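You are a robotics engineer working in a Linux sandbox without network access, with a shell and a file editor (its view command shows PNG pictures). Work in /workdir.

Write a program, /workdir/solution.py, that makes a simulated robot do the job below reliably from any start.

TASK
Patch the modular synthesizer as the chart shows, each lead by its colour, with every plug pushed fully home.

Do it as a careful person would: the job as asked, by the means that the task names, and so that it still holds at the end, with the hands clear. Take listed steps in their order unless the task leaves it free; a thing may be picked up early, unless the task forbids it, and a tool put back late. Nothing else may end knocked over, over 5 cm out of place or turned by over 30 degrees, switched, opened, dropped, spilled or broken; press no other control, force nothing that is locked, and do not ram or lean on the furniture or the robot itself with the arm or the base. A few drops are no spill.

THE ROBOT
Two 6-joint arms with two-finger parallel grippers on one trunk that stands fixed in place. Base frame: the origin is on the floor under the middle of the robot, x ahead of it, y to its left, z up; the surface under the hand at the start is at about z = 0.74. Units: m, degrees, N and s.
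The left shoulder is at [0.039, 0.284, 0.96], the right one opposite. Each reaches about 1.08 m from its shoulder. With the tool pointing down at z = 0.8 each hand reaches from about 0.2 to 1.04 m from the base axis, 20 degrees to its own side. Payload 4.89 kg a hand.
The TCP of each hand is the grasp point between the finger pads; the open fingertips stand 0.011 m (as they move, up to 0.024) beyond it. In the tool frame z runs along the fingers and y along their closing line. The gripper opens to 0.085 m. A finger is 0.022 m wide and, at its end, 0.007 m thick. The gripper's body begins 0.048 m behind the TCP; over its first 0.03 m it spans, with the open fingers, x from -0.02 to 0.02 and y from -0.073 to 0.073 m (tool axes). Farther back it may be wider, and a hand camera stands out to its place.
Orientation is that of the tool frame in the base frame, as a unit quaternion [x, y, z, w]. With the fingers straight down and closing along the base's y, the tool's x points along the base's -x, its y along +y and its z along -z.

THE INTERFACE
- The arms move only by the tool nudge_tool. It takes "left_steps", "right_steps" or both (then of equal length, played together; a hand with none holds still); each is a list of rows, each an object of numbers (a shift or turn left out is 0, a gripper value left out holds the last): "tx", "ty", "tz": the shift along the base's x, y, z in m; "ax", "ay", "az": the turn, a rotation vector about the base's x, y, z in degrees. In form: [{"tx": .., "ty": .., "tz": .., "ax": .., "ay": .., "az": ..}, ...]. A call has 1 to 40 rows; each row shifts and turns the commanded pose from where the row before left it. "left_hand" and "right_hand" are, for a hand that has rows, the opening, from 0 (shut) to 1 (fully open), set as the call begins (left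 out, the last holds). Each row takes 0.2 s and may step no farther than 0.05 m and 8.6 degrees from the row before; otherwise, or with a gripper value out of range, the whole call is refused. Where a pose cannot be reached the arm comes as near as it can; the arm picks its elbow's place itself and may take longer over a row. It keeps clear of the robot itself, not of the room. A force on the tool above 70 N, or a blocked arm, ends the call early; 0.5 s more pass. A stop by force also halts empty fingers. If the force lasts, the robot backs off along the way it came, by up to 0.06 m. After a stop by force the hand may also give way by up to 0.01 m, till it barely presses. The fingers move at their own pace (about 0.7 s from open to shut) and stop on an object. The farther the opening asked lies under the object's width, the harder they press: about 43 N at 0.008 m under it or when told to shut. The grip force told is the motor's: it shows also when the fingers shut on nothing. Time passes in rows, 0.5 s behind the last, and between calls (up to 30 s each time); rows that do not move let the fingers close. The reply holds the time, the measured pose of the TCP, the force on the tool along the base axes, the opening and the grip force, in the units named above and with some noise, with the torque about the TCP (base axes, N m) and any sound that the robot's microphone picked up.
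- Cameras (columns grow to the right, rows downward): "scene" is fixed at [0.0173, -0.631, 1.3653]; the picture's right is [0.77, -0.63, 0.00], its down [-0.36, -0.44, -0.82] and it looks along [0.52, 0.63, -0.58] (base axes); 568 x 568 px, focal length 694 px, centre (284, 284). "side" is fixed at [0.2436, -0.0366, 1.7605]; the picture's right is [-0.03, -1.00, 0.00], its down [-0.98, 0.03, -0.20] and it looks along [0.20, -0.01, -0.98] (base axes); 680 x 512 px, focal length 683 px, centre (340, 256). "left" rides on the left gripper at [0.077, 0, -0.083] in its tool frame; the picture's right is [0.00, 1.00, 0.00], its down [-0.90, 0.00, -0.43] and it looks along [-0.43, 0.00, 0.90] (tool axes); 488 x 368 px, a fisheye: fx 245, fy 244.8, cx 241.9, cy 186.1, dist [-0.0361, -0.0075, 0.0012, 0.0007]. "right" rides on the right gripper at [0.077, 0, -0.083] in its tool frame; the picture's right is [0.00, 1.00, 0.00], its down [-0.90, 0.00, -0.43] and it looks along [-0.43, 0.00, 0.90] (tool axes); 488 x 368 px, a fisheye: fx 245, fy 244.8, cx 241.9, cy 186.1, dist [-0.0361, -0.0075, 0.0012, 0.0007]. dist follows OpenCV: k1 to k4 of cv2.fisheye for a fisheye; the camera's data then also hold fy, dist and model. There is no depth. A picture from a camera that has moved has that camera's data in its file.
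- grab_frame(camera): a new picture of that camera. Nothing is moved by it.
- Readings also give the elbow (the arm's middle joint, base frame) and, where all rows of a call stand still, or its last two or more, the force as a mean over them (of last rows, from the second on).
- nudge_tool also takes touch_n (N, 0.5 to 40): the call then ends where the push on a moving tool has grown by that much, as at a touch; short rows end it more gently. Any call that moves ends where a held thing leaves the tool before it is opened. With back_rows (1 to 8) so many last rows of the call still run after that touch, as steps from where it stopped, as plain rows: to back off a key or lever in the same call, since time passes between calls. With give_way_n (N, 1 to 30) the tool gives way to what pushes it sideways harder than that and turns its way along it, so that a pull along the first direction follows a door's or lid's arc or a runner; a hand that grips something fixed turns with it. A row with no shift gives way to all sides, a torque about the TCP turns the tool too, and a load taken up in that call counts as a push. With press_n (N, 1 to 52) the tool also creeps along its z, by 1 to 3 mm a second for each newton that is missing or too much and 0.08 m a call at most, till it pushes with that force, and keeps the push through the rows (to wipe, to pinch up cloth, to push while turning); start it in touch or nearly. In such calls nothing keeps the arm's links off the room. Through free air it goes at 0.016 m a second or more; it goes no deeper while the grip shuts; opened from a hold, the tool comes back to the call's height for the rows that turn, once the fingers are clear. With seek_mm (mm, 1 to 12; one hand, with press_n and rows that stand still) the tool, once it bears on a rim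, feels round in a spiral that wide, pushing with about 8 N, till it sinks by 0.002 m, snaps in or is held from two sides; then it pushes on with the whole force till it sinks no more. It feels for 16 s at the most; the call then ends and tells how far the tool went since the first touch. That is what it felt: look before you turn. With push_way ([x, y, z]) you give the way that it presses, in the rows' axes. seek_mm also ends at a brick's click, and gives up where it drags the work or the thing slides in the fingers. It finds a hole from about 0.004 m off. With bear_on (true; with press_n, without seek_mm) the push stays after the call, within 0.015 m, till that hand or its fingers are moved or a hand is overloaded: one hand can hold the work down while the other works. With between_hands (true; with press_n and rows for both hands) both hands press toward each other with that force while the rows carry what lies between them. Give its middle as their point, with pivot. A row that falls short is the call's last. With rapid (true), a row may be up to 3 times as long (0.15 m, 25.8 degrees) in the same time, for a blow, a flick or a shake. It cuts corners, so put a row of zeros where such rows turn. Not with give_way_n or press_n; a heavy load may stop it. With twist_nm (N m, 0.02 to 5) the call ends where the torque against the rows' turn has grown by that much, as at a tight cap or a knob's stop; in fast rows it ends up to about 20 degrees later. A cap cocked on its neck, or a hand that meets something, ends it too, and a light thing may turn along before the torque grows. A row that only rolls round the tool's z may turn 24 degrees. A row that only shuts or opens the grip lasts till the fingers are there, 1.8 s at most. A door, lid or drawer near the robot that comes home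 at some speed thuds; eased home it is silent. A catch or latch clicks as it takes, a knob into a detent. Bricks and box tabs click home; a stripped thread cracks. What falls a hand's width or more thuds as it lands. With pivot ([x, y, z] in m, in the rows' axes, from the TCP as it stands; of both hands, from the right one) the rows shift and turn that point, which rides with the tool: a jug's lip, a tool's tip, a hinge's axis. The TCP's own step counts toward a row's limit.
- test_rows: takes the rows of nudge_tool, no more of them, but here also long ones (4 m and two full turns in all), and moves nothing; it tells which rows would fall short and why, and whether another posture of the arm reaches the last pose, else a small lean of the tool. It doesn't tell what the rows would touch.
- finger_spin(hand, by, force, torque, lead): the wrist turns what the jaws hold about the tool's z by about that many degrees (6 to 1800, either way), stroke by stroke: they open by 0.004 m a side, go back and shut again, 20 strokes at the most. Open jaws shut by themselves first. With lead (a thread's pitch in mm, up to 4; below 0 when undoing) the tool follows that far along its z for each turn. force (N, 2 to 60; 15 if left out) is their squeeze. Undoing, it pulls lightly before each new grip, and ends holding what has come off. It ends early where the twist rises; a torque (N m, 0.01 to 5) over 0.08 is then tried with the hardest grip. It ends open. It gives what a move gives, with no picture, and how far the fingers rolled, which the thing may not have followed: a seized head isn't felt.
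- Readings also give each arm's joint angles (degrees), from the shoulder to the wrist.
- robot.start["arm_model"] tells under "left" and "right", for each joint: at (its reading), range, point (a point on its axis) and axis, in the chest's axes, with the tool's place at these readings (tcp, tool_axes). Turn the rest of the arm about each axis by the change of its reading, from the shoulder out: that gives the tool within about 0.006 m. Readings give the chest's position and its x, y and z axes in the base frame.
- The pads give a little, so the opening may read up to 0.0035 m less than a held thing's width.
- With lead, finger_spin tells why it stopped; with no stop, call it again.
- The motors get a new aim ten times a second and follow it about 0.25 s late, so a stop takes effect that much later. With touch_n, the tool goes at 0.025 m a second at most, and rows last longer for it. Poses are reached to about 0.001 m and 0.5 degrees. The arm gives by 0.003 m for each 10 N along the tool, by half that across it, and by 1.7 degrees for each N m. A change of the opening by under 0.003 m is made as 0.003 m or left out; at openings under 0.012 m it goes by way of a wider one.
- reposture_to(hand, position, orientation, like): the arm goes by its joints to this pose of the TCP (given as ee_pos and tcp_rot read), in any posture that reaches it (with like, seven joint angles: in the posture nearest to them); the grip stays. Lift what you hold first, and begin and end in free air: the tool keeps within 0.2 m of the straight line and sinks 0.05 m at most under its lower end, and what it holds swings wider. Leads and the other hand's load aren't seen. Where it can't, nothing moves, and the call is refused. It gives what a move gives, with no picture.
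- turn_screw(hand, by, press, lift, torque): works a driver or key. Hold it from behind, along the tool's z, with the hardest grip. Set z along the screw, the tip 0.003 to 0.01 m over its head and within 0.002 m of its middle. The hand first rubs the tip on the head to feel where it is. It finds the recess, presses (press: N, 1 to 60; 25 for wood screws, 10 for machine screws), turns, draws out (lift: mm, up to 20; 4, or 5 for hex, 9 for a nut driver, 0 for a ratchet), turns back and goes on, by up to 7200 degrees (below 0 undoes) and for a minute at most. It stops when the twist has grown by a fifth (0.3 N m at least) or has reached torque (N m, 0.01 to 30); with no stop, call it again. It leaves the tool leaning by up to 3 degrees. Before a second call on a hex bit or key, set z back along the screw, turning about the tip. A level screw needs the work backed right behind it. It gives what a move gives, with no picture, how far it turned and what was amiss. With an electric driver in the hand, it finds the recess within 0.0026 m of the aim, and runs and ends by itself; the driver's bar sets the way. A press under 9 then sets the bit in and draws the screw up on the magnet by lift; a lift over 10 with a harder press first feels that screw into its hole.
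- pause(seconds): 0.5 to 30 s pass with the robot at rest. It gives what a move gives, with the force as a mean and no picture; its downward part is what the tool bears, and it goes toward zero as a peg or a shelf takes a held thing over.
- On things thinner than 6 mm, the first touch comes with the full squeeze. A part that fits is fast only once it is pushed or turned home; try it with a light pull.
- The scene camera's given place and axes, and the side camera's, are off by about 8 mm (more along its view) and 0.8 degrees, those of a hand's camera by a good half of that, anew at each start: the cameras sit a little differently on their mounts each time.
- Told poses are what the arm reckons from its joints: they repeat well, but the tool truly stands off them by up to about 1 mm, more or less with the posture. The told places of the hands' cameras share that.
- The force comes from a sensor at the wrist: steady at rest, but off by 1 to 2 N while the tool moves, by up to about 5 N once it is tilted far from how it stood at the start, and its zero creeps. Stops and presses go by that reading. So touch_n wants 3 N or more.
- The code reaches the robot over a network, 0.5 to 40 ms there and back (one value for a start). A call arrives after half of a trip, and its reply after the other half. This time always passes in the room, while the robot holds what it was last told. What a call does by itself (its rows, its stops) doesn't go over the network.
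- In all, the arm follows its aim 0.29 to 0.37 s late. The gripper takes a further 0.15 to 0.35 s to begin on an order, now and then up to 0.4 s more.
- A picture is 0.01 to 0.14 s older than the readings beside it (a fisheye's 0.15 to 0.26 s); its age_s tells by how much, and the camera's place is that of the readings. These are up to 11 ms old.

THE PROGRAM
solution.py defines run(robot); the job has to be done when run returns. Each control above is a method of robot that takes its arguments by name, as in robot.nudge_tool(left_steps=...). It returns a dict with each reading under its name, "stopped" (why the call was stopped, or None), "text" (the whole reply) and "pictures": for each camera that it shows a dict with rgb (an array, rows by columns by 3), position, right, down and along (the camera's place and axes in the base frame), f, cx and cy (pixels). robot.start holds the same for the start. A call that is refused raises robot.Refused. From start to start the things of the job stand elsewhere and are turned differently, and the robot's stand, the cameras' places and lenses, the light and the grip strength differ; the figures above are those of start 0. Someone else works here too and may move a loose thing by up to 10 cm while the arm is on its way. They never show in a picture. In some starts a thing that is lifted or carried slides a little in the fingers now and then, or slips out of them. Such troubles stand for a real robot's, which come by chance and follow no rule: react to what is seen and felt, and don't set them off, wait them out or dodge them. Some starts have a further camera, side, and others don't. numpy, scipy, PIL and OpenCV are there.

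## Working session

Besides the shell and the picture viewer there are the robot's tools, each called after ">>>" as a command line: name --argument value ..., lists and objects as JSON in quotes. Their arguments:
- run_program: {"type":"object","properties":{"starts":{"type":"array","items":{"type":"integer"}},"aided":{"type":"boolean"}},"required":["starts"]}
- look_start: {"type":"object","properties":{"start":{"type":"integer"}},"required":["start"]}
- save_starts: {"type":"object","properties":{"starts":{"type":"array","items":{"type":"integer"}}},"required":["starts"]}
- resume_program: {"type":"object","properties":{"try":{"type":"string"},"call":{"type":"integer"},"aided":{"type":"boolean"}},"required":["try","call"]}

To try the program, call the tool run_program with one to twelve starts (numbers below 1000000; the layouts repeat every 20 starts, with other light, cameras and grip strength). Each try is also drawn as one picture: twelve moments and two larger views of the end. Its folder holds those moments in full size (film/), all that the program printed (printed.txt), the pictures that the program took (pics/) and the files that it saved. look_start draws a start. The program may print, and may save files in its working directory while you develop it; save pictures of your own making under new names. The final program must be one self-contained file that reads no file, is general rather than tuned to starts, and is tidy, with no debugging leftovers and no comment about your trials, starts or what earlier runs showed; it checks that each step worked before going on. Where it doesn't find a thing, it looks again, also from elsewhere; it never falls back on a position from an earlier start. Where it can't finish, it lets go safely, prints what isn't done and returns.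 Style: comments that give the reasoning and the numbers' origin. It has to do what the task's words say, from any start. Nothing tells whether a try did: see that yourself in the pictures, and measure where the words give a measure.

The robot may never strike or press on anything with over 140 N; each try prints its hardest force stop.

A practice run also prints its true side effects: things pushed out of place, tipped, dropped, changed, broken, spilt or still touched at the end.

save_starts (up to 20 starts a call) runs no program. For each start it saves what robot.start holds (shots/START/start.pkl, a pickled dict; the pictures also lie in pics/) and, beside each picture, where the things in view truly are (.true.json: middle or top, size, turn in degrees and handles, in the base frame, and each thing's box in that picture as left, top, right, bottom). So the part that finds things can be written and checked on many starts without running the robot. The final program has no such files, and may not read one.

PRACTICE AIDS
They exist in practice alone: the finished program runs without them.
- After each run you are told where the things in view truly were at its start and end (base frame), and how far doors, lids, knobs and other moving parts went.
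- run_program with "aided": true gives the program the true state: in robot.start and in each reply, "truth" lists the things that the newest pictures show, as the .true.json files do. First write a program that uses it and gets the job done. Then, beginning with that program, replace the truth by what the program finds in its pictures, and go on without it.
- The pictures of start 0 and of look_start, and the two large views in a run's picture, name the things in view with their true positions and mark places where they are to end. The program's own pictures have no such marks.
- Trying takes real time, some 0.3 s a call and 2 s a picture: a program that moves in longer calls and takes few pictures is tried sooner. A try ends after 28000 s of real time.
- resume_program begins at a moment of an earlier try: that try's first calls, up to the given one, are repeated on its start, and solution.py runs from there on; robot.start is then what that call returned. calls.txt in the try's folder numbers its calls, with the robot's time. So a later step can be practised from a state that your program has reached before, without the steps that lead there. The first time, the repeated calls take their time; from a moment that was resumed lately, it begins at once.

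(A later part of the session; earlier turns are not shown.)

```bash
cd /workdir; cat src/g_*.py; sed -n 1,330p src/h_job.py
```

```text
# --------------------------------------------------------------------- grasps
# A grasp is told by its slant, the angle from the fingers to the pin. At 45 degrees a lying
# plug can be taken from above and later stood upright without the hand touching the panel.

BEST_SLANT = 45
APPROACH = 0.045
PAD = np.array([[-0.011, finger_reach(0.012) - 0.038], [0.011, finger_reach(0.012)]])   # (x, z) of its corners


def plug_in_pads(slant, depth):
    """A plug in the tool frame: the pads' far corner `depth` beyond its axis, 3 mm of barrel left free."""
    a = np.radians(slant)
    pin, inward = np.array([np.sin(a), 0, np.cos(a)]), np.array([-np.cos(a), 0, np.sin(a)]) * np.sign(slant)
    corners = np.array([[x, 0, PAD[1, 1]] for x in PAD[:, 0]])
    deepest = corners[(corners @ inward).argmax()]
    # Fingers that lean back from the pin end up over the barrel's middle.
    ahead = max(((corners - deepest) @ pin).max() + 0.004, 0.008)
    return Plug(deepest - depth * inward + ahead * pin, -pin), inward


def slant_of(plug):
    return np.degrees(np.arctan2(-plug.back[0], -plug.back[2]))


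def gripped_length(plug):
    """How much of the barrel of a plug, given in the tool frame, lies between the pads."""
    axis = (plug.face + np.arange(0.0005, BARREL_LENGTH, 0.001)[:, None] * plug.back)[:, ::2]
    return 0.001 * ((axis > PAD[0]) & (axis < PAD[1])).all(1).sum()


def fit_to_insert(plug, leeway):
    """Whether a plug, given in the tool frame, can be pushed home as it is held, with `leeway` degrees more slant."""
    free = min((np.array([x, 0, PAD[1, 1]]) - plug.face) @ plug.back for x in PAD[:, 0])
    return 30 < slant_of(plug) < 58 + leeway and gripped_length(plug) > 0.006 and free > 0.001


def grasps(hands, hand, plug, wish, width):
    """The free grasps of a plug, best first, as (cost, pose, way in, plug as it will be held).

    `wish` is the best way in. A hand may also come in skewed, to keep its knuckles off a
    bottle: the closing pads turn the plug into line.
    """
    roll, skew = (np.radians(g).reshape(-1, 1) for g in np.meshgrid(np.arange(-90, 91, 15), np.arange(-20, 21, 10)))
    ways_in = turn(roll * plug.back) @ unit(wish - (wish @ plug.back) * plug.back)
    backs = turn(skew * ways_in) @ plug.back
    frames = np.stack([backs, ways_in, np.cross(backs, ways_in)], -1)
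    found = []
    for slant, awkward in ((BEST_SLANT, 0.0), (53, 0.2), (70, 1.0), (90, 1.0), (115, 1.3), (135, 1.6),
                           (-45, 1.6), (-90, 1.4), (-135, 1.8)):
        for depth in (0.011, 0.008, 0.005, 0.004):
            own, inward = plug_in_pads(slant, depth)
            axes = frames @ np.array([own.back, inward, np.cross(own.back, inward)])
            points = plug.middle - axes @ own.middle
            cost = awkward - 60 * depth + 0.6 * np.abs(roll[:, 0]) + np.abs(skew[:, 0])
            above_table = placed(finger_points(width), points, axes)[..., 2].min(1) > TABLE_Z
            found += [(cost[k], (points[k], axes[k]), ways_in[k], own) for k in np.flatnonzero(above_table)]
    found = sorted(found, key=lambda grasp: grasp[0])[:300]
    if not found:
        return []
    points, axes, ways_in = map(np.array, zip(*[pose + (way_in,) for _, pose, way_in, _ in found]))
    closed, near, outside = (hands.margins({hand: (points - out * ways_in, axes)}, width)
                             for out in (0, 0.012, APPROACH))
    # The fingertips all but graze the table, so room to spare is rewarded a little way out.
    roomy = np.minimum(np.minimum(near, outside), 0.012)
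    free = [(grasp[0] - 50 * room,) + grasp[1:] for grasp, room, gap in zip(found, roomy, closed) if min(room, gap) > 0]
    return sorted(free, key=lambda grasp: grasp[0])


def upright(own, yaw, tip):
    """The tool pose, facing `yaw`, that stands a held plug upright with its tip at `tip`."""
    R = aim(yaw, slant_of(own))
    return tip - R @ own.tip, R


def in_clear_view(points, p, R):
    """Whether the camera of a hand at this pose has the points in its picture, beside its fingers and their plug."""
    sight = np.einsum("...i,...ij->...j", unit(points - p - R @ CAMERA), R)
    return (sight @ CAMERA_AXIS > 0.62) & (np.abs(sight[..., 1]) > 0.25)


def body_evidence(view, colour, faces, backs, from_side):
    """For stacks of poses, spot by spot on the barrel and relief: above 0 on the colour, below 0 on plain background.

    Dark parts count neither way. Spots behind a finger, where the cord may cross in front, give NaN.
    """
    if ("body", colour) not in view.cache:
        share, clear = coloured(view, colour), cv2.dilate(view.free_range(), np.ones((3, 3))) > 0.3
        view.cache["body", colour] = (share - (1 - share) * ramp(view.rgb.max(-1), 0.4, 0.6) * clear).astype(np.float32)
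    spots = [(s, a) for s in np.arange(0.001, 0.042, 0.002) for a in np.arange(-0.005, 0.006, 0.002)
             if abs(a) < np.interp(s, [0.0239, 0.024, 0.035], [0.006, 0.0045, 0.0029])]
    s, a = np.array(spots, np.float32).T[..., None]
    rounding = np.sqrt(1 - (a / BARREL_RADIUS) ** 2) * (2 * s / BARREL_LENGTH - 1) * (s < BARREL_LENGTH)
    across, along, bulge = picture_axes(view, faces, backs)
    points = faces[:, None] + s * backs[:, None] + a * across[:, None] + rounding * (bulge * along)[:, None]
    # Each spot counts by the area that it covers in the picture.
    length = np.abs((backs * along).sum(-1)) + 0.3 * bulge[:, 0] / BARREL_RADIUS
    distance = np.linalg.norm(faces + BARREL_LENGTH / 2 * backs - view.eye, axis=1)
    evidence = (length * (distance.mean() / distance) ** 2)[:, None] * view.sample(view.cache["body", colour], points)
    return np.where(view.sees(points), evidence, np.nan) if from_side else evidence


def pin_evidence(view, colour, faces, backs):
    """For stacks of poses: near 1 where an edge runs along each side of the bare metal pin; below 0 on a cord."""
    if "slope" not in view.cache:
        down, right = np.gradient(np.log(cv2.GaussianBlur(view.rgb.mean(-1), (0, 0), 0.7) + 0.15))
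        view.cache["slope"] = (np.dstack([right, down]) / (np.hypot(right, down) + 0.06)[..., None]).astype(np.float32)
    across = picture_axes(view, faces, backs)[0]
    axis = faces[:, None] - np.linspace(0.003, PIN_LENGTH - 0.002, 7)[:, None] * backs[:, None]
    along = unit(view.pixel(axis[:, 0]) - view.pixel(axis[:, -1]))[:, None]
    edges = []
    for side in (-PIN_RADIUS, PIN_RADIUS):
        slope = view.sample(view.cache["slope"], axis + side * across[:, None])
        edges.append(np.abs((slope * along[..., ::-1] * [1, -1]).sum(-1)) - np.abs((slope * along).sum(-1)))
    cord = ramp(view.sample(coloured(view, colour), axis), 0.5, 0.9)
    return ((np.minimum(*edges) + np.mean(edges, axis=0)) / 2 * (1 - cord) - cord).mean(1)


def find_held(views, colour, hand, own):
    """A held plug in the tool frame, sought round where it was.

    It mostly slides and turns in the pads' plane, but the soft pads also let it lean a few
    degrees out of it. The fingers hide most of the barrel, so the pin settles where the tip is.
    Of one camera's views the least favourable counts at each spot: a block of the same
    colour is not behind the plug in all of them.
    """
    def poses(x):
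        backs = turn(x[:, 3:4] * [0, 1, 0]) @ unit(own.back * [1, 0, 1]) + x[:, 4:] * [0, 1, 0]
        return own.middle * [1, 0, 1] + x[:, :3] - BARREL_LENGTH / 2 * backs, unit(backs)

    def score(x):
        faces, backs = poses(x)
        # Between two looks it seldom slides over 4 mm or turns over 12 degrees, but it can.
        moved = (x[:, 0] ** 2 + x[:, 2] ** 2) / 0.004 ** 2 + (x[:, 3] / 0.2) ** 2
        total = -0.02 * np.log1p(moved) - 0.01 * (x[:, 1] / 0.001) ** 2 - 0.01 * (x[:, 4] / 0.05) ** 2
        for camera in HANDS:
            bodies, pins = [], []
            for view in (view for view in views if view.hand == camera):
                p, R, _ = view.grippers[hand]
                plugs = (p + faces @ R.T).astype(np.float32), (backs @ R.T).astype(np.float32)
                bodies.append(body_evidence(view, colour, *plugs, camera != hand))
                pins.append(pin_evidence(view, colour, *plugs))
            total += np.nan_to_num(np.fmin.reduce(bodies)).mean(1) + 0.2 * np.mean(pins, axis=0)
        return total

    rough, _ = search(score, np.zeros(5), (0.014, 0, 0.014, 0.84, 0), (0.002, 0.0004, 0.002, 0.12, 0.02))
    best, value = search(score, rough, (0.0024, 0, 0.0024, 0.18, 0.06), (0.0012, 0.001, 0.0012, 0.06, 0.06))
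    return Plug(*(v[0] for v in poses(best[None])), value)


# ------------------------------------------------------------------------ job

HANG_Z = 1.22       # a lead held this high clears the bottles with its lower plug
HOVER = 0.11        # a pin this far over its jack has the jack and the other hand's plug in view
# How far (x, y, yaw) a thing is sought: on all the table within reach, and after a push of up to 10 cm.
ANYWHERE, MOVED = (0.25, 0.36, 48), (0.12, 0.12, 24)
HOME_FORCE = 22.0   # a plug snaps in at about 14 N
ARM_STIFFNESS = 3600.0      # N/m at the most, pushing down with the fingers at 45 degrees
# Yaws of a hand over the panel, inward from its fore-and-aft line. The outer ones serve for
# jacks so near the shoulder that the elbow would fold to its stop.
YAWS = np.array([20, 35, 5, 50, -10, 65, -25, 80, -40, 95, 110])
# A plug that is in, as an obstacle: with room for the start of its cord, and as a last resort without.
PLUG_SHAPES = (chain(0 * UP, 0.04 * UP, 0.007, 5),
               np.concatenate([chain(0 * UP, 0.02 * UP, 0.007, 3), chain(0.026 * UP, 0.032 * UP, 0.004, 2)]))
# A jack draws a pin in from about 1.5 mm off. Each stance gets three tries: one at the jack, and two
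# beside it to cover an error that all pictures share, fore and aft first, which only one camera sees.
AIMS = np.concatenate([np.outer([0, 1, -1], off * heading(way)) for off, way in
                       ((0.0015, 180), (0.0015, 90), (0.003, 180), (0.003, 90), (0.003, 135), (0.003, 45))])


class Job:
    def __init__(self, robot):
        self.hands = Hands(robot)
        self.synth = self.chart = self.lettering = None
        self.seated = {}        # jack: colour
        self.misses = {}        # jack: failed tries to enter it
        self.troubles = dict.fromkeys(LEAD_COLOURS, 0)
        self.laid_aside = dict.fromkeys(LEAD_COLOURS, 0)

    def jack_top(self, jack):
        return to_base(self.synth, on_panel(jack))

    def yaws(self, hand):
        return self.synth[2] - SIDE[hand] * YAWS

    def mind_plugs(self, but=None, shape=PLUG_SHAPES[0]):
        """Make the plugs that are in count as obstacles, and their cords as places to keep out of."""
        self.hands.fixtures = np.concatenate([NO_SPHERES] + [
            shape + np.append(self.jack_top(jack), 0) for jack in self.seated if jack != but])
        ends = [[self.jack_top(jack) for jack in self.seated if self.seated[jack] == colour] for colour in LEAD_COLOURS]
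        # A cord leaves its plugs 35 mm over the panel, and reaches half its free length from between them.
        loops = [np.append(np.mean(pair, axis=0) + 0.035 * UP, 0.11) for pair in ends if len(pair) == 2]
        self.hands.loops = np.reshape(loops, (-1, 4))

    def park(self, hand):
        self.hands.must_go(hand, [(np.array([x, y * SIDE[hand], 1.10]), aim(0, 0))
                                  for y in (0.52, 0.42) for x in (0.40, 0.32)])

    # ---- looking round

    def overview(self, attempt=0):
        """Six pictures of the table and the chart; those from outside show how low the things at its ends are.

        Each further attempt looks from somewhere else.
        """
        views, shift = [], ((0, 0, 0), (0.05, 0.04, 0.05), (-0.05, -0.04, 0.03))[attempt % 3]
        for x, y, z, yaw, lean in ((0.42, 0.60, 1.08, 90, -5), (0.48, 0.28, 1.05, 0, -20), (0.45, 0.17, 1.10, 0, 20)):
            for hand in HANDS:
                self.hands.must_go(hand, [(np.array([x, y * SIDE[hand], z + up]) + shift, aim(-SIDE[hand] * yaw, lean))
                                          for up in (0, 0.06, 0.12)], FULL_OPEN)
            views += [self.hands.look(hand) for hand in HANDS]
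        return views

    def set_up(self, attempt):
        """Find the synthesizer and the chart, calibrate both cameras and return what the chart says."""
        hands = self.hands
        views = self.overview(attempt)
        for hand in HANDS:
            balance_colours(hands.lenses[hand], [view for view in views if view.hand == hand])
        for view in views:
            view.refresh()
        self.synth, synth_score = locate(views[2:], synth_pattern(), (0.55, 0, 0), ANYWHERE)
        self.chart, chart_score = locate(views[2:], chart_pattern(), (0.7, 0, 0), ANYWHERE)
        # Before calibration the right places score 0.45 to 0.85; the jacks and the chart's dots confirm them.
        if min(synth_score, chart_score) < 0.3:
            raise Trouble("did not find the synthesizer and the chart")
        hands.room = Room(views, self.synth, self.chart)
        for hand in HANDS:
            views += self.calibrate(hand)
        for view in views:
            view.refresh()
        self.chart, _ = locate(views[2:6], chart_pattern(), self.chart, (0.015, 0.015, 8))
        patch = read_chart(views, self.chart)
        if not patch:
            raise Trouble("could not read the chart")
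        return patch

    def calibrate(self, hand):
        """Find how the camera sits on its mount, from the jacks' rings seen from six sides."""
        self.park(OTHER[hand])
        middle, views = to_base(self.synth, [-0.025, 0, PANEL_HEIGHT]), []
        for yaw, lean in ((0, -25), (60, -10), (0, 15), (-35, 40), (-85, 25), (-85, -15)):
            poses = [viewpoint(middle, self.synth[2] + SIDE[hand] * yaw, lean + more, distance)
                     for more in (0, 15) for distance in (0.23, 0.28)]
            views += self.hands.look_from(hand, poses)
        if len(views) < 4:
            raise Trouble(f"no room for the {hand} hand to look at the panel")
        self.synth, _ = locate(views, synth_pattern(), self.synth, MOVED)
        for reach in (0.022, 0.022, 0.006, 0.004):      # a mount that is 2 cm off takes two wide rounds
            self.synth, agree = fit_panel(views, self.synth, JACKS, reach, [self.hands.lenses[hand]])
            for view in views:
                view.refresh()
        if agree < 0.75 * len(JACKS) * len(views):
            raise Trouble(f"the {hand} camera did not make out the jacks")
        self.hands.room.synth, self.lettering = self.synth, Lettering(views, self.synth)
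        return views

    def track_synth(self, views, spread=MOVED):
        """Find the synthesizer again, in case it was moved, and refine its place on the empty jacks."""
        rough, _ = locate(views, synth_pattern(), self.synth, spread)
        places = [self.lettering.locate(views, middle) for middle in (self.synth, rough)]
        place, score = max(places, key=lambda found: found[1])
        # In full view the right place scores about 0.5 and the best wrong one 0.25. Half a view
        # will do where it only confirms that nothing has moved.
        unmoved = (np.abs(place - self.synth) < (0.004, 0.004, 1.0)).all()
        if score < (0.15 if unmoved else 0.27):
            raise Trouble("lost sight of the synthesizer")
        empty = [jack for jack in JACKS if jack not in self.seated]
        self.synth = self.hands.room.synth = fit_panel(views, place, empty, 0.003)[0]
        self.mind_plugs()

    def survey(self, attempt):
        """Look at the whole table afresh, since anything loose may have been moved."""
        views = self.overview(attempt)
        self.track_synth(views[2:], ANYWHERE if attempt else MOVED)
        place, score = locate(views[2:], chart_pattern(), self.chart, MOVED)
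        if score > likeness(views[2:], chart_pattern(), self.chart[None])[0] + 0.15:
            self.chart = place
        self.hands.room = Room(views, self.synth, self.chart)
        return views

    # ---- taking a lead

    def take(self, hand, colour, plug, options, width, stand_off=APPROACH, avoid=NO_SPHERES):
        """Close the hand on a plug, after a last look from just outside the grasp. Returns the force read there.

        The hand keeps out of the spheres to `avoid` till it is `stand_off` from the grasp.
        """
        hands = self.hands
        for _, (p, R), way_in, own in options[:12] + options[12::8]:
            if hands.go(hand, [(p - stand_off * way_in, R)], width, [(p, R)], avoid):
                break
        else:
            raise Trouble(f"no free way to the {colour} plug")
        if stand_off > APPROACH:
            hands.follow(hand, [(p - APPROACH * way_in, R)], step=0.015)
        # A hanging plug creeps by some millimetres as its cord relaxes.
        steps = np.stack(np.meshgrid(np.arange(-8, 9), np.arange(-8, 9)), -1).reshape(-1, 2)
        drifts = 0.001 * steps @ np.linalg.svd(way_in[None])[2][1:]
        scores = plug_score([hands.look(hand)], colour, plug.face + drifts, np.tile(plug.back, (len(drifts), 1)))
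        best = (scores - 0.04 * np.linalg.norm(steps, axis=1)).argmax()
        in_sight = scores[best] > 0.35
        if in_sight:
            if steps[best].any():
                hands.shift(hand, drifts[best], 0.01)
            rest = hands.force(hand)
            hands.shift(hand, APPROACH * way_in, 0.005, touch_n=8)
            hands.wait(hand, 1.0, 0.0)
            if 0.010 < hands.width(hand) < 0.014:
                hands.held[hand] = own
                return rest
            hands.release(hand, width)
        hands.shift(hand, p - stand_off * way_in - hands.pose(hand)[0], 0.01)
        raise Trouble(f"the {hand} hand missed the {colour} plug" if in_sight else f"the {colour} plug has moved")

    def pick(self, colour, attempt):
        """Find a loose plug of this colour, take it and lift it; or clear away a lead that lies on it."""
        hands = self.hands
        views = self.survey(attempt)
        # A lead that slipped may lie on the panel, on a block or in the other leads' loops.
        highest = TABLE_Z + (0.17 if attempt else 0.07)
        rough = [plug for plug in find_plugs(views, colour, (0.1, -0.7, TABLE_Z + 0.002), (0.9, 0.7, highest))
                 for back, left, _ in [to_own(self.chart, plug.middle)] if back < 0 or abs(left) > CHART_HALF_WIDTH]
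        for guess in rough[:4]:
            near = "left" if guess.middle[1] > 0 else "right"
            self.park(OTHER[near])
            close = []
            for yaw, lean in ((-70, 5), (70, 5), (0, -35)):
                close += hands.look_from(near, [viewpoint(guess.middle, yaw + 20 * (attempt % 3), lean + more, distance)
                                                for more in (0, 15) for distance in (0.2, 0.24, 0.28, 0.33)], NARROW)
            if len(close) < 2:
                continue
            found = find_plugs(close, colour, guess.middle - [0.12, 0.12, 0.02], guess.middle + [0.12, 0.12, 0.03])
            plugs = [settled(plug) for plug in found
                     if plug.score > (0.8 if attempt < 2 else 0.55) and (attempt > 2 or has_cord(close, colour, plug))]
            # A lead that lies on the plug would ride up on it, and might spring off the table.
            movable = [other for other, times in self.laid_aside.items()
                       if times < 2 and other != colour and other not in self.seated.values()]
            upper = {plug: lead_on_top(close, plug, movable) for plug in plugs}
            cost = {plug: 5 * crowding(close, plug) - 3 * plug.score + 10 * bool(upper[plug]) for plug in plugs}
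            hands.room = Room(views + close, self.synth, self.chart)
            for hand in (near, OTHER[near]):
                self.park(OTHER[hand])
                choices = [(cost[plug] + options[0][0], plug, options)
                           for plug in plugs for options in [grasps(hands, hand, plug, -UP, NARROW)] if options]
                if choices:
                    # After a failure the other plug gets its turn.
                    _, plug, options = sorted(choices, key=lambda choice: choice[0])[attempt % len(choices)]
                    if upper[plug]:
                        return self.clear_away(upper[plug], attempt)
                    return self.lift(hand, self.take(hand, colour, plug, options, NARROW))
        raise Trouble(f"found no {colour} plug to take")

    def clear_away(self, colour, attempt):
        self.laid_aside[colour] += 1
        try:
            self.pick(colour, attempt)
        finally:
            self.put_down(loose=True)

    def draw_up(self, hand, rest, limit):
        """Raise a held plug in 2 cm steps till its lead hangs free.

        If the cord holds it back with `limit` newtons, the hand comes down again and this returns False.
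        """
        hands, (p, R) = self.hands, self.hands.pose(hand)
        goals = [(np.append(p[:2] + share * (self.hang_pose(hand)[0] - p)[:2], z), axes)
                 for share in (0, 0.5, 1) for axes in (R, aim(0, 0)) for z in (HANG_Z - 0.06, HANG_Z - 0.1)]
        way = next(filter(None, (hands.route(hand, goal) for goal in goals)), None)
        if not way:
            raise Trouble(f"no free way up for the {hand} hand")
        steps = list(zip(*poses_along((p, R), way, 0.02, 6)))
        for k, pose in enumerate(steps):
            hands.follow(hand, [pose])
            if np.linalg.norm(hands.force(hand) - rest) > limit:
                hands.follow(hand, steps[k::-1])
                return False
        return True

    def draw_aside(self, hand, start):
        """Pull a plug that was taken at `start` flat along the case, as far past its nearer end as there is room."""
        hands, (_, R) = self.hands, self.hands.pose(hand)
        back, left, height = to_own(self.synth, start)
        for out in np.arange(0.24, 0.05, -0.03):
            for rise in (0.03, 0.06, 0.09):
                for b in np.linspace(back, np.clip(back, -SYNTH_HALF[0], SYNTH_HALF[0]), 3):
                    end = to_base(self.synth, [b, left + np.copysign(out, left), height + rise])
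                    way = [(start + 0.03 * UP, R), (end, R)]
                    if hands.can_follow(hand, way):
                        hands.follow(hand, way[:1])
                        return hands.shift(hand, end - way[0][0], 0.005, touch_n=14)

    def lift(self, hand, rest):
        """Raise a lead; `rest` is the force that the hand reads with nothing pulling.

        A cord that is caught under the case comes out at about 7 N. Pulled upward, that levers
        the plug out of the fingers; pulled to the front, it swings the case round. A lead that
        is not on the table can only be caught in other leads, whose plugs come out at 7 N too.
        """
        start = self.hands.pose(hand)[0]
        on_table = start[2] < TABLE_Z + 0.04
        if self.draw_up(hand, rest, 2.5 if on_table else 5):
            return
        if on_table:
            self.draw_aside(hand, start)
            if self.draw_up(hand, rest, 11):
                return
        self.hands.let_go(hand, WIDE)
        raise Trouble("the cord is caught")

    def hang_pose(self, hand, out=0.03, below=0.0, yaw=50):
        """A pose high in front of the synthesizer, `out` to the hand's own side and facing `yaw` inward."""
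        x = np.clip(self.synth[0] - 0.17, 0.35, 0.42)
        return np.array([x, out * SIDE[hand], HANG_Z - below]), aim(-yaw * SIDE[hand], BEST_SLANT)

    def hang(self, hand):
        """Hold a lead up by one plug, in front of the synthesizer."""
        self.park(OTHER[hand])
        if self.hands.pose(hand)[0][2] < HANG_Z - 0.11:
            self.lift(hand, self.hands.force(hand))
        self.hands.must_go(hand, [self.hang_pose(hand)])

    def hand_over(self, holder):
        """With a plug in each hand, lower the other hand's to where it will hang and let it go there."""
        hands, other = self.hands, OTHER[holder]
        for out, below, yaw in ((0.09, 0.12, 35), (0.11, 0.12, 35), (0.11, 0.16, 60), (0.11, 0.08, 10)):
            if hands.go_together({hand: self.hang_pose(hand, out, below, yaw) for hand in HANDS}):
                break
        for out, below in ((0.06, 0.2), (0.08, 0.16)):
            if hands.go_together({holder: self.hang_pose(holder), other: self.hang_pose(other, out, below, 35)}):
                break
        self.hands.let_go(other, WIDE)

    def take_hanging(self, hand, colour, attempt):
        """Take the plug that hangs from the other hand.

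        The cord keeps some of its last bend, so it may bow out by 7 cm and the plug may point
        any way; end-on it is not recognised.
        """
        hands, views = self.hands, []
        top = hands.pose(OTHER[hand])[0] + 0.025 * heading(50 * SIDE[hand])
        guess = top + 0.025 * heading(50 * SIDE[hand]) - 0.25 * UP
        for yaw in (105, 35, 70, 130, 0):
            poses = [viewpoint(guess, -SIDE[hand] * yaw, lean, d) for lean in (48, 60, 75) for d in (0.27, 0.24)]
            if not hands.go(hand, poses, WIDE, avoid=chain(top, top - 0.25 * UP, 0.08, 9)):
                continue
            hands.wait(hand, 2.0)
            views.append(hands.look(hand))
            plugs = find_plugs(views, colour, guess - 0.11, guess + 0.11)
            if plugs and plugs[0].score > (0.8 if len(views) < 4 else 0.55):
                options = grasps(hands, hand, plugs[0], heading(-SIDE[hand] * (55, 95, 25)[attempt % 3]), WIDE)
                # The cord must rise clear of the gripper's back, or it gets round the gripper.
                rising = unit(top - plugs[0].middle)
                options.sort(key=lambda grasp: grasp[0] + 4 * max(0.7 + rising @ grasp[1][1][:, 0], 0))
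                return self.take(hand, colour, plugs[0], options, WIDE, 0.1, chain(top, plugs[0].middle, 0.05, 12))
        raise Trouble(f"saw no {colour} plug hanging")

    def withdraw(self, hand):
        """Leave a plug that is in: back out of the cords' loops, then shut the fingers, since open ones hook a cord."""
        hands = self.hands
        hands.let_go(hand)
        p, R = hands.pose(hand)
        ways = [[(p - back * R[:, 2] + up * UP, R)] for back, up in ((0.09, 0), (0.05, 0.04), (0.02, 0.06))]
        for way in ways:
            if hands.can_follow(hand, way):
                hands.follow(hand, way, step=0.02)
                break
        hands.wait(hand, 1.0, 0.0)
        if hands.width(hand) > 0.001:       # they shut on a cord
            hands.let_go(hand)

    def lay_out(self, hand):
        """Lower a hanging lead onto the most vacant strip of the table, loose end first; False if none is in reach."""
        hands, own = self.hands, self.hands.held[hand]
        x, y, yaw = (g.ravel() for g in np.mgrid[0.3:0.76:0.02, -0.44:0.45:0.02, 0:360:30.0])
        spots, side = np.stack([x, y, 0 * x + TABLE_Z + 0.02], -1), np.sign(slant_of(own))
        axes, toward_cord = aim(yaw, slant_of(own) - 90 * side), side * heading(yaw)       # the plug is level
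        strips = spots + np.arange(0, 0.22, 0.03)[:, None, None] * toward_cord
```

```bash
cd /workdir; sed -n 330,650p src/h_job.py
```

```text
        strips = spots + np.arange(0, 0.22, 0.03)[:, None, None] * toward_cord
        vacant = grid_value(hands.room.vacancy, strips).min(0)
        cost = 0.03 * np.linalg.norm((spots - hands.pose(hand)[0])[:, :2], axis=1) - np.minimum(vacant, 0.05)
        best = np.argsort(cost)[:1000]
        low = spots[best] - axes[best] @ own.middle
        touching = low + 0.12 * toward_cord[best] + 0.24 * UP       # about here the lower plug meets the table
        high = touching * [1, 1, 0] + HANG_Z * UP
        spare = [hands.margins({hand: (p, axes[best])}, WIDE) for p in (high, touching, (touching + low) / 2, low)]
        free = np.min(spare, axis=0) > 0.002
        for k in np.flatnonzero(free & (vacant[best] > -0.03))[:40:2]:
            way = [(p[k], axes[best[k]]) for p in (touching, low)]
            if hands.go(hand, [(high[k], axes[best[k]])], beyond=way):
                hands.wait(hand, 3.0)       # till the lead stops swinging
                hands.follow(hand, way, step=0.01)
                return True
        return False

    def put_down(self, loose=False):
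        """Lower whatever plug is held to the table and let it go there; close by, unless its other end is loose too."""
        hands = self.hands
        if len(hands.held) == 2:
            self.hand_over("left")
        for hand in list(hands.held):
            self.park(OTHER[hand])
            p, R = hands.pose(hand)
            if not (loose and self.lay_out(hand)):
                front = to_base(self.synth, [-0.13, np.clip(to_own(self.synth, p)[1], -0.1, 0.1), 0])
                hands.go(hand, [(np.append(spot[:2], TABLE_Z + z), axes)
                                for z in (0.05, 0.09) for spot in (p, front) for axes in (R, aim(0, 0))])
            hands.let_go(hand, WIDE)

    def grip_at(self, hand, jack):
        """Close the hand on the plug that stands in a jack; False if there is none."""
        hands, own = self.hands, plug_in_pads(BEST_SLANT, 0.011)[0]
        self.mind_plugs(but=jack)
        for yaw in self.yaws(hand):
            p, R = upright(own, yaw, self.jack_top(jack) + (0.002 - PIN_LENGTH) * UP)
            free = hands.margins({hand: (p[None], R[None])}, NARROW)[0] > 0
            if free and hands.go(hand, [(p - 0.09 * R[:, 2], R)], NARROW, [(p, R)]):
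                break
        else:
            raise Trouble("no free way to a plug in the panel")
        hands.shift(hand, 0.09 * R[:, 2], 0.005, touch_n=8)
        hands.wait(hand, 1.0, 0.0)
        if hands.width(hand) < 0.010:
            self.withdraw(hand)
            return False
        hands.held[hand] = own
        return True

    def unplug(self, hand, jack):
        """Draw a plug out of its jack, which takes about 7 N: less than the synthesizer weighs."""
        gripped = self.grip_at(hand, jack)
        del self.seated[jack]
        if gripped:
            self.hands.shift(hand, 0.03 * UP, 0.002)

    # ---- plugging in

    def stances(self, hand, jack):
        """Poses for both hands, best first, with this hand's pin over a jack and room to push it home.

        The other hand stands near enough to keep a lead between them slack, and its camera
        sees the pin from the side, clear of its own fingers. Once its own plug is in, it keeps
        above the loops and away from the cord that rises from that plug.
        """
        hands, other, own = self.hands, OTHER[hand], self.hands.held[hand]
        ranks = np.arange(len(YAWS))
        k, j, bearing, apart = (g.ravel() for g in np.meshgrid(ranks, ranks, (90, 70, 110, 50), (0.15, 0.18, 0.21)))
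        tip = self.jack_top(jack) + HOVER * UP
        p, R = upright(own, self.yaws(hand)[k], tip)
        q, Q = p + apart[:, None] * heading(self.synth[2] + SIDE[other] * bearing), aim(self.yaws(other)[j], BEST_SLANT)
        if other in hands.held:
            fits = apart < 0.2
        else:
            q = q + 0.04 * UP
            fits = np.linalg.norm((q - self.jack_top(list(self.seated)[-1]))[:, :2], axis=1) > 0.07
        sideways = np.abs((unit(tip - q - Q @ CAMERA) * R[:, :, 1]).sum(1))
        use = np.flatnonzero(fits & in_clear_view(tip, q, Q) & (sideways > 0.55))
        p, R, q, Q = p[use], R[use], q[use], Q[use]
        home = p - (HOVER + PIN_LENGTH) * UP
        for shape in PLUG_SHAPES:
            self.mind_plugs(shape=shape)
            spare = np.minimum.reduce([hands.margins({hand: (points, R), other: (q, Q)}, pins=points is p)
                                       for points in (p, (p + home) / 2, home, home - RETREAT * R[:, :, 2])])
            if spare.max() > 0:
                break
        awkward = 0.1 * k + 0.04 * j + 10 * apart + 0.01 * np.abs(bearing - 90) - sideways
        cost = awkward[use] - 30 * np.minimum(spare, 0.01)
        return [{hand: (p[n], R[n]), other: (q[n], Q[n])} for n in np.argsort(cost) if spare[n] > 0]

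    def hover(self, hand, jack, attempt):
        """Take up a stance over a jack; after a trouble or three misses another one, whose errors will differ."""
        hands, other, stances = self.hands, OTHER[hand], self.stances(hand, jack)
        first = 7 * (attempt + self.misses.get(jack, 0) // 3) % max(len(stances), 1)
        stances = stances[first:] + stances[:first]
        for stance in stances[:6] + stances[6:60:4]:
            if hands.go_together(stance, {hand: stance[hand][0] - (HOVER + PIN_LENGTH) * UP, other: stance[other][0]}):
                return
        # An empty hand need not keep in step, and can go round.
        if stances and other not in hands.held:
            self.park(other)
            if hands.go(hand, [stances[0][hand]]) and hands.go(other, [stances[0][other]]):
                return
        raise Trouble("no room for both hands over the panel")

    def check_grips(self, colour, inserting):
        """Look with both cameras at the panel, and at how each plug that both can see sits in its hand.

        A second look from 3.5 cm lower shows the plugs against another background.
        """
        hands, (p, R) = self.hands, self.hands.pose(inserting)
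        views = [hands.look(hand) for hand in HANDS]
        hands.follow(inserting, [(p - 0.035 * UP, R)], step=0.02)
        views += [hands.look(hand) for hand in HANDS]
        self.track_synth(views)
        for hand, own in list(hands.held.items()):
            if hand == inserting or in_clear_view(own.carried(*hands.pose(hand)).middle, *hands.pose(OTHER[hand])):
                hands.held[hand] = find_held(views, colour, hand, own)

    def press(self, hand, jack, rest):
        """Push down in 2 mm steps till the plug is home or its pin bears on the panel; True if it snapped in."""
        hands, snapped = self.hands, False
        for _ in range(20):
            force = (hands.force(hand) - rest)[2]
            depth = self.jack_top(jack)[2] - hands.held[hand].carried(*hands.pose(hand)).tip[2]
            snapped |= "snap" in hands.reading["text"]
            if force > (HOME_FORCE if depth > 0.0025 else 9) or depth > PIN_LENGTH + 0.008:
                break
            hands.shift(hand, -0.002 * UP, 0.001)
        # Ease off to a light push and no further, since any pull lifts the plug off its seat.
        for _ in range(2):
            hands.shift(hand, max((hands.force(hand) - rest)[2] - 3, 0) / ARM_STIFFNESS * UP, 0.002)
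        return snapped

    def insert(self, hand, colour, jack):
        """One try to push a plug into its jack. A miss shifts it in the fingers, so the next try looks again."""
        hands, misses = self.hands, self.misses.get(jack, 0)
        own, (_, R) = hands.held[hand], hands.pose(hand)
        yaw = np.degrees(np.arctan2(-R[0, 1], R[1, 1]))
        p, R = upright(own, yaw, self.jack_top(jack) + AIMS[misses % len(AIMS)] + 0.004 * UP)
        hands.follow(hand, [(p + 0.07 * UP, R), (p + 0.012 * UP, R)], step=0.02)
        hands.follow(hand, [(p, R)], step=0.005)
        rest = hands.force(hand)
        hands.shift(hand, -0.007 * UP, 0.002)
        if self.press(hand, jack, rest):
            self.seated[jack] = colour
            self.withdraw(hand)
            self.mind_plugs()
        else:
            self.misses[jack] = misses + 1
            hands.follow(hand, [(p + 0.01 * UP, R)], step=0.004)
            if self.misses[jack] % 9 == 0:      # something is amiss with the grip that the pictures don't show
                hands.follow(hand, [(p + HOVER * UP, R)], step=0.02)
                self.put_down(colour not in self.seated.values())

    # ---- the whole patch

    def advance(self, colour, jacks, attempt):
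        """Take the next step for one lead, from whatever the hands hold and whatever is plugged in."""
        hands = self.hands
        jack_of = dict(zip(HANDS, jacks))
        waiting = [hand for hand in HANDS if jack_of[hand] not in self.seated]

        def ready():
            # Once one end is in, a new grip is dear, so a hand may lie as flat as its camera clears the table.
            return [hand for hand in hands.held if fit_to_insert(hands.held[hand], 8 if len(waiting) == 1 else 0)]

        if set(waiting) <= set(ready()):
            # The poorer grip goes first, while it can still be mended without unplugging.
            hand, place = min(waiting, key=lambda hand: gripped_length(hands.held[hand])), self.synth
            self.hover(hand, jack_of[hand], attempt)
            self.check_grips(colour, hand)
            # If the synthesizer was moved, the stance has to be chosen anew.
            if set(waiting) <= set(ready()) and np.abs(self.synth - place)[:2].max() < 0.01:
                self.insert(hand, colour, jack_of[hand])
            return
        # A new grip starts with a new stance and a try at the jack's middle.
        self.misses = {jack: count + -count % 3 for jack, count in self.misses.items()}
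        if len(waiting) == 1:
            # The cord is too short to regrip one end while the other is in.
            self.put_down()
            self.survey(attempt)
            self.park(waiting[0])
            self.unplug(OTHER[waiting[0]], jack_of[OTHER[waiting[0]]])
        elif not hands.held:
            self.pick(colour, attempt)
        else:
            holder = (ready() or list(hands.held))[0]
            if OTHER[holder] in hands.held:
                self.hand_over(holder)
            self.hang(holder)
            self.take_hanging(OTHER[holder], colour, attempt)

    def patch(self, colour, jacks):
        """Plug in one lead, which takes four steps if nothing goes wrong."""
        for _ in range(60):
            if all(jack in self.seated for jack in jacks) or self.troubles[colour] == 12:
                break
            try:
                self.advance(colour, jacks, self.troubles[colour])
            except Trouble as trouble:
                print(f"{colour} lead: {trouble}")
                self.troubles[colour] += 1
                for hand in HANDS:      # fingers that lost a plug may still have its cord
                    if hand not in self.hands.held and 0.001 < self.hands.width(hand) < 0.02:
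                        self.hands.let_go(hand, WIDE)
                if self.troubles[colour] % 4 == 0:
                    self.put_down(colour not in self.seated.values())
        self.put_down(colour not in self.seated.values())

    def inspect(self, attempt):
        """Look at every plug that should be in. One that is not seen to be home is felt for and pushed again."""
        hands, views = self.hands, []
        popped, hands.heard_pop = hands.heard_pop, False
        self.survey(attempt)
        for hand in HANDS:
            self.park(OTHER[hand])
            for side, yaw in ((0.07, -40), (0.07, -10), (0.03, 20)):
                target = to_base(self.synth, [-0.025, SIDE[hand] * side, PANEL_HEIGHT])
                poses = [viewpoint(target, self.synth[2] + SIDE[hand] * (yaw + more + 10 * attempt), lean, distance)
                         for distance in (0.26, 0.28, 0.31) for lean in (35, 20) for more in (0, 15, -15)]
                views += hands.look_from(hand, poses)
        if len(views) < 2:
            raise Trouble("no room to look at the plugs")
        self.track_synth(views)
        for jack, colour in reversed(list(self.seated.items())):
            proud = standing_proud(views, colour, self.jack_top(jack))
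            # Cords may hide a plug's foot. It snapped in, so it is home if it stands there and none was heard to pop.
            if proud == np.inf and not popped and stands_in(views, colour, self.jack_top(jack)):
                continue
            # A plug that has not snapped in stands 4 mm higher; one that has, reads about 1 mm.
            if proud > 0.003:
                hand = "left" if jack[0] < 3 else "right"
                self.park(OTHER[hand])
                if self.grip_at(hand, jack):
                    self.press(hand, jack, hands.force(hand))
                    self.withdraw(hand)
                else:
                    del self.seated[jack]
                self.mind_plugs()


def settled(plug):
    """A plug that is seen within 2.5 mm of lying flat on the table does lie flat."""
    rest = TABLE_Z + BARREL_RADIUS
    if plug.middle[2] > rest + 0.0025 or abs(plug.back[2]) > 0.2:
        return plug
    return Plug(np.append(plug.face[:2], rest), unit(plug.back * [1, 1, 0]), plug.score)


def crowding(views, plug):
    """The share of the spots where the fingers come down beside a plug that some cord covers."""
    across = unit(np.cross(UP, plug.back) + 1e-9)
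    spots = np.array([plug.face + s * plug.back + a * side * across - 0.003 * UP for side in (-1, 1)
                      for s in np.arange(0.010, 0.03, 0.003) for a in np.arange(0.011, 0.03, 0.002)])
    covered = [view.sample(any_lead(view), spots) for view in views]
    return float((np.median(covered, axis=0) > 0.3).mean())


def stands_in(views, colour, jack_top):
    """Whether two views show the colour on most of the upright line that a plug in this jack takes up."""
    axis = jack_top + np.linspace(0.008, 0.032, 13)[:, None] * UP
    return sum(view.sample(coloured(view, colour), axis).mean() > 0.5 for view in views) >= 2


def standing_proud(views, colour, jack_top):
    """How far the foot of the plug in a jack stands over the panel; infinite if no view shows it."""
    lifts, found = np.arange(-0.006, 0.02, 0.00025), []
    for view in views:
        toward = turn(np.outer([-0.35, 0, 0.35], UP)) @ unit((view.eye - jack_top) * [1, 1, 0])
        front = jack_top + BARREL_RADIUS * toward + lifts[:, None, None] * UP
        shares = {c: view.sample(coloured(view, c), front).mean(1) for c in LEAD_COLOURS}
        own = shares.pop(colour)
        hidden = np.max(list(shares.values())) > 0.45       # by another lead
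        if own[lifts > 0.012].mean() > 0.6 and not hidden:
            # The foot is the sharpest edge where the colour sets in; edges below the panel are its print.
            colours = view.sample(view.rgb, front).mean(1)
            edge = np.linalg.norm(ndimage.gaussian_filter1d(colours, 3, 0, order=1), axis=1)
            found.append(lifts[(edge * ndimage.gaussian_filter1d(own, 12, order=1) * (lifts > -0.0015)).argmax()])
    return sorted(found)[(len(found) - 1) // 2] if found else np.inf     # a foot in shadow reads too high


def run(robot):
    job, patch, checked = Job(robot), None, False
    try:
        for attempt in range(6):
            try:
                patch = patch or job.set_up(attempt)
                # The rear row comes first, while no plug stands in front of it.
                for colour, jacks in sorted(patch.items(), key=lambda item: [row for _, row in item[1]].count("front")):
                    job.patch(colour, jacks)
                    if job.hands.heard_pop:     # a plug may have been tugged out; more leads would bury its jack
                        break
                job.inspect(attempt)
                checked = len(job.seated) == 2 * len(patch)
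                if checked:
                    break
            except Trouble as trouble:
                print(trouble)
        job.put_down()
        for hand in HANDS:
            job.park(hand)
    except (Trouble, robot.Refused) as trouble:
        print(f"stopped: {trouble}")
        for hand in list(job.hands.held):
            job.hands.release(hand, WIDE)
    if checked:
        print("Done: every lead is patched as the chart shows, and every plug is home.")
    elif patch:
        left = [colour for colour, jacks in patch.items() if any(jack not in job.seated for jack in jacks)]
        reason = f"these leads are not in: {', '.join(left)}" if left else "not every plug was seen to be home"
        print(f"Not done: {reason}.")
    else:
        print("Not done: no lead is patched, since the synthesizer or the chart could not be made out.")
```

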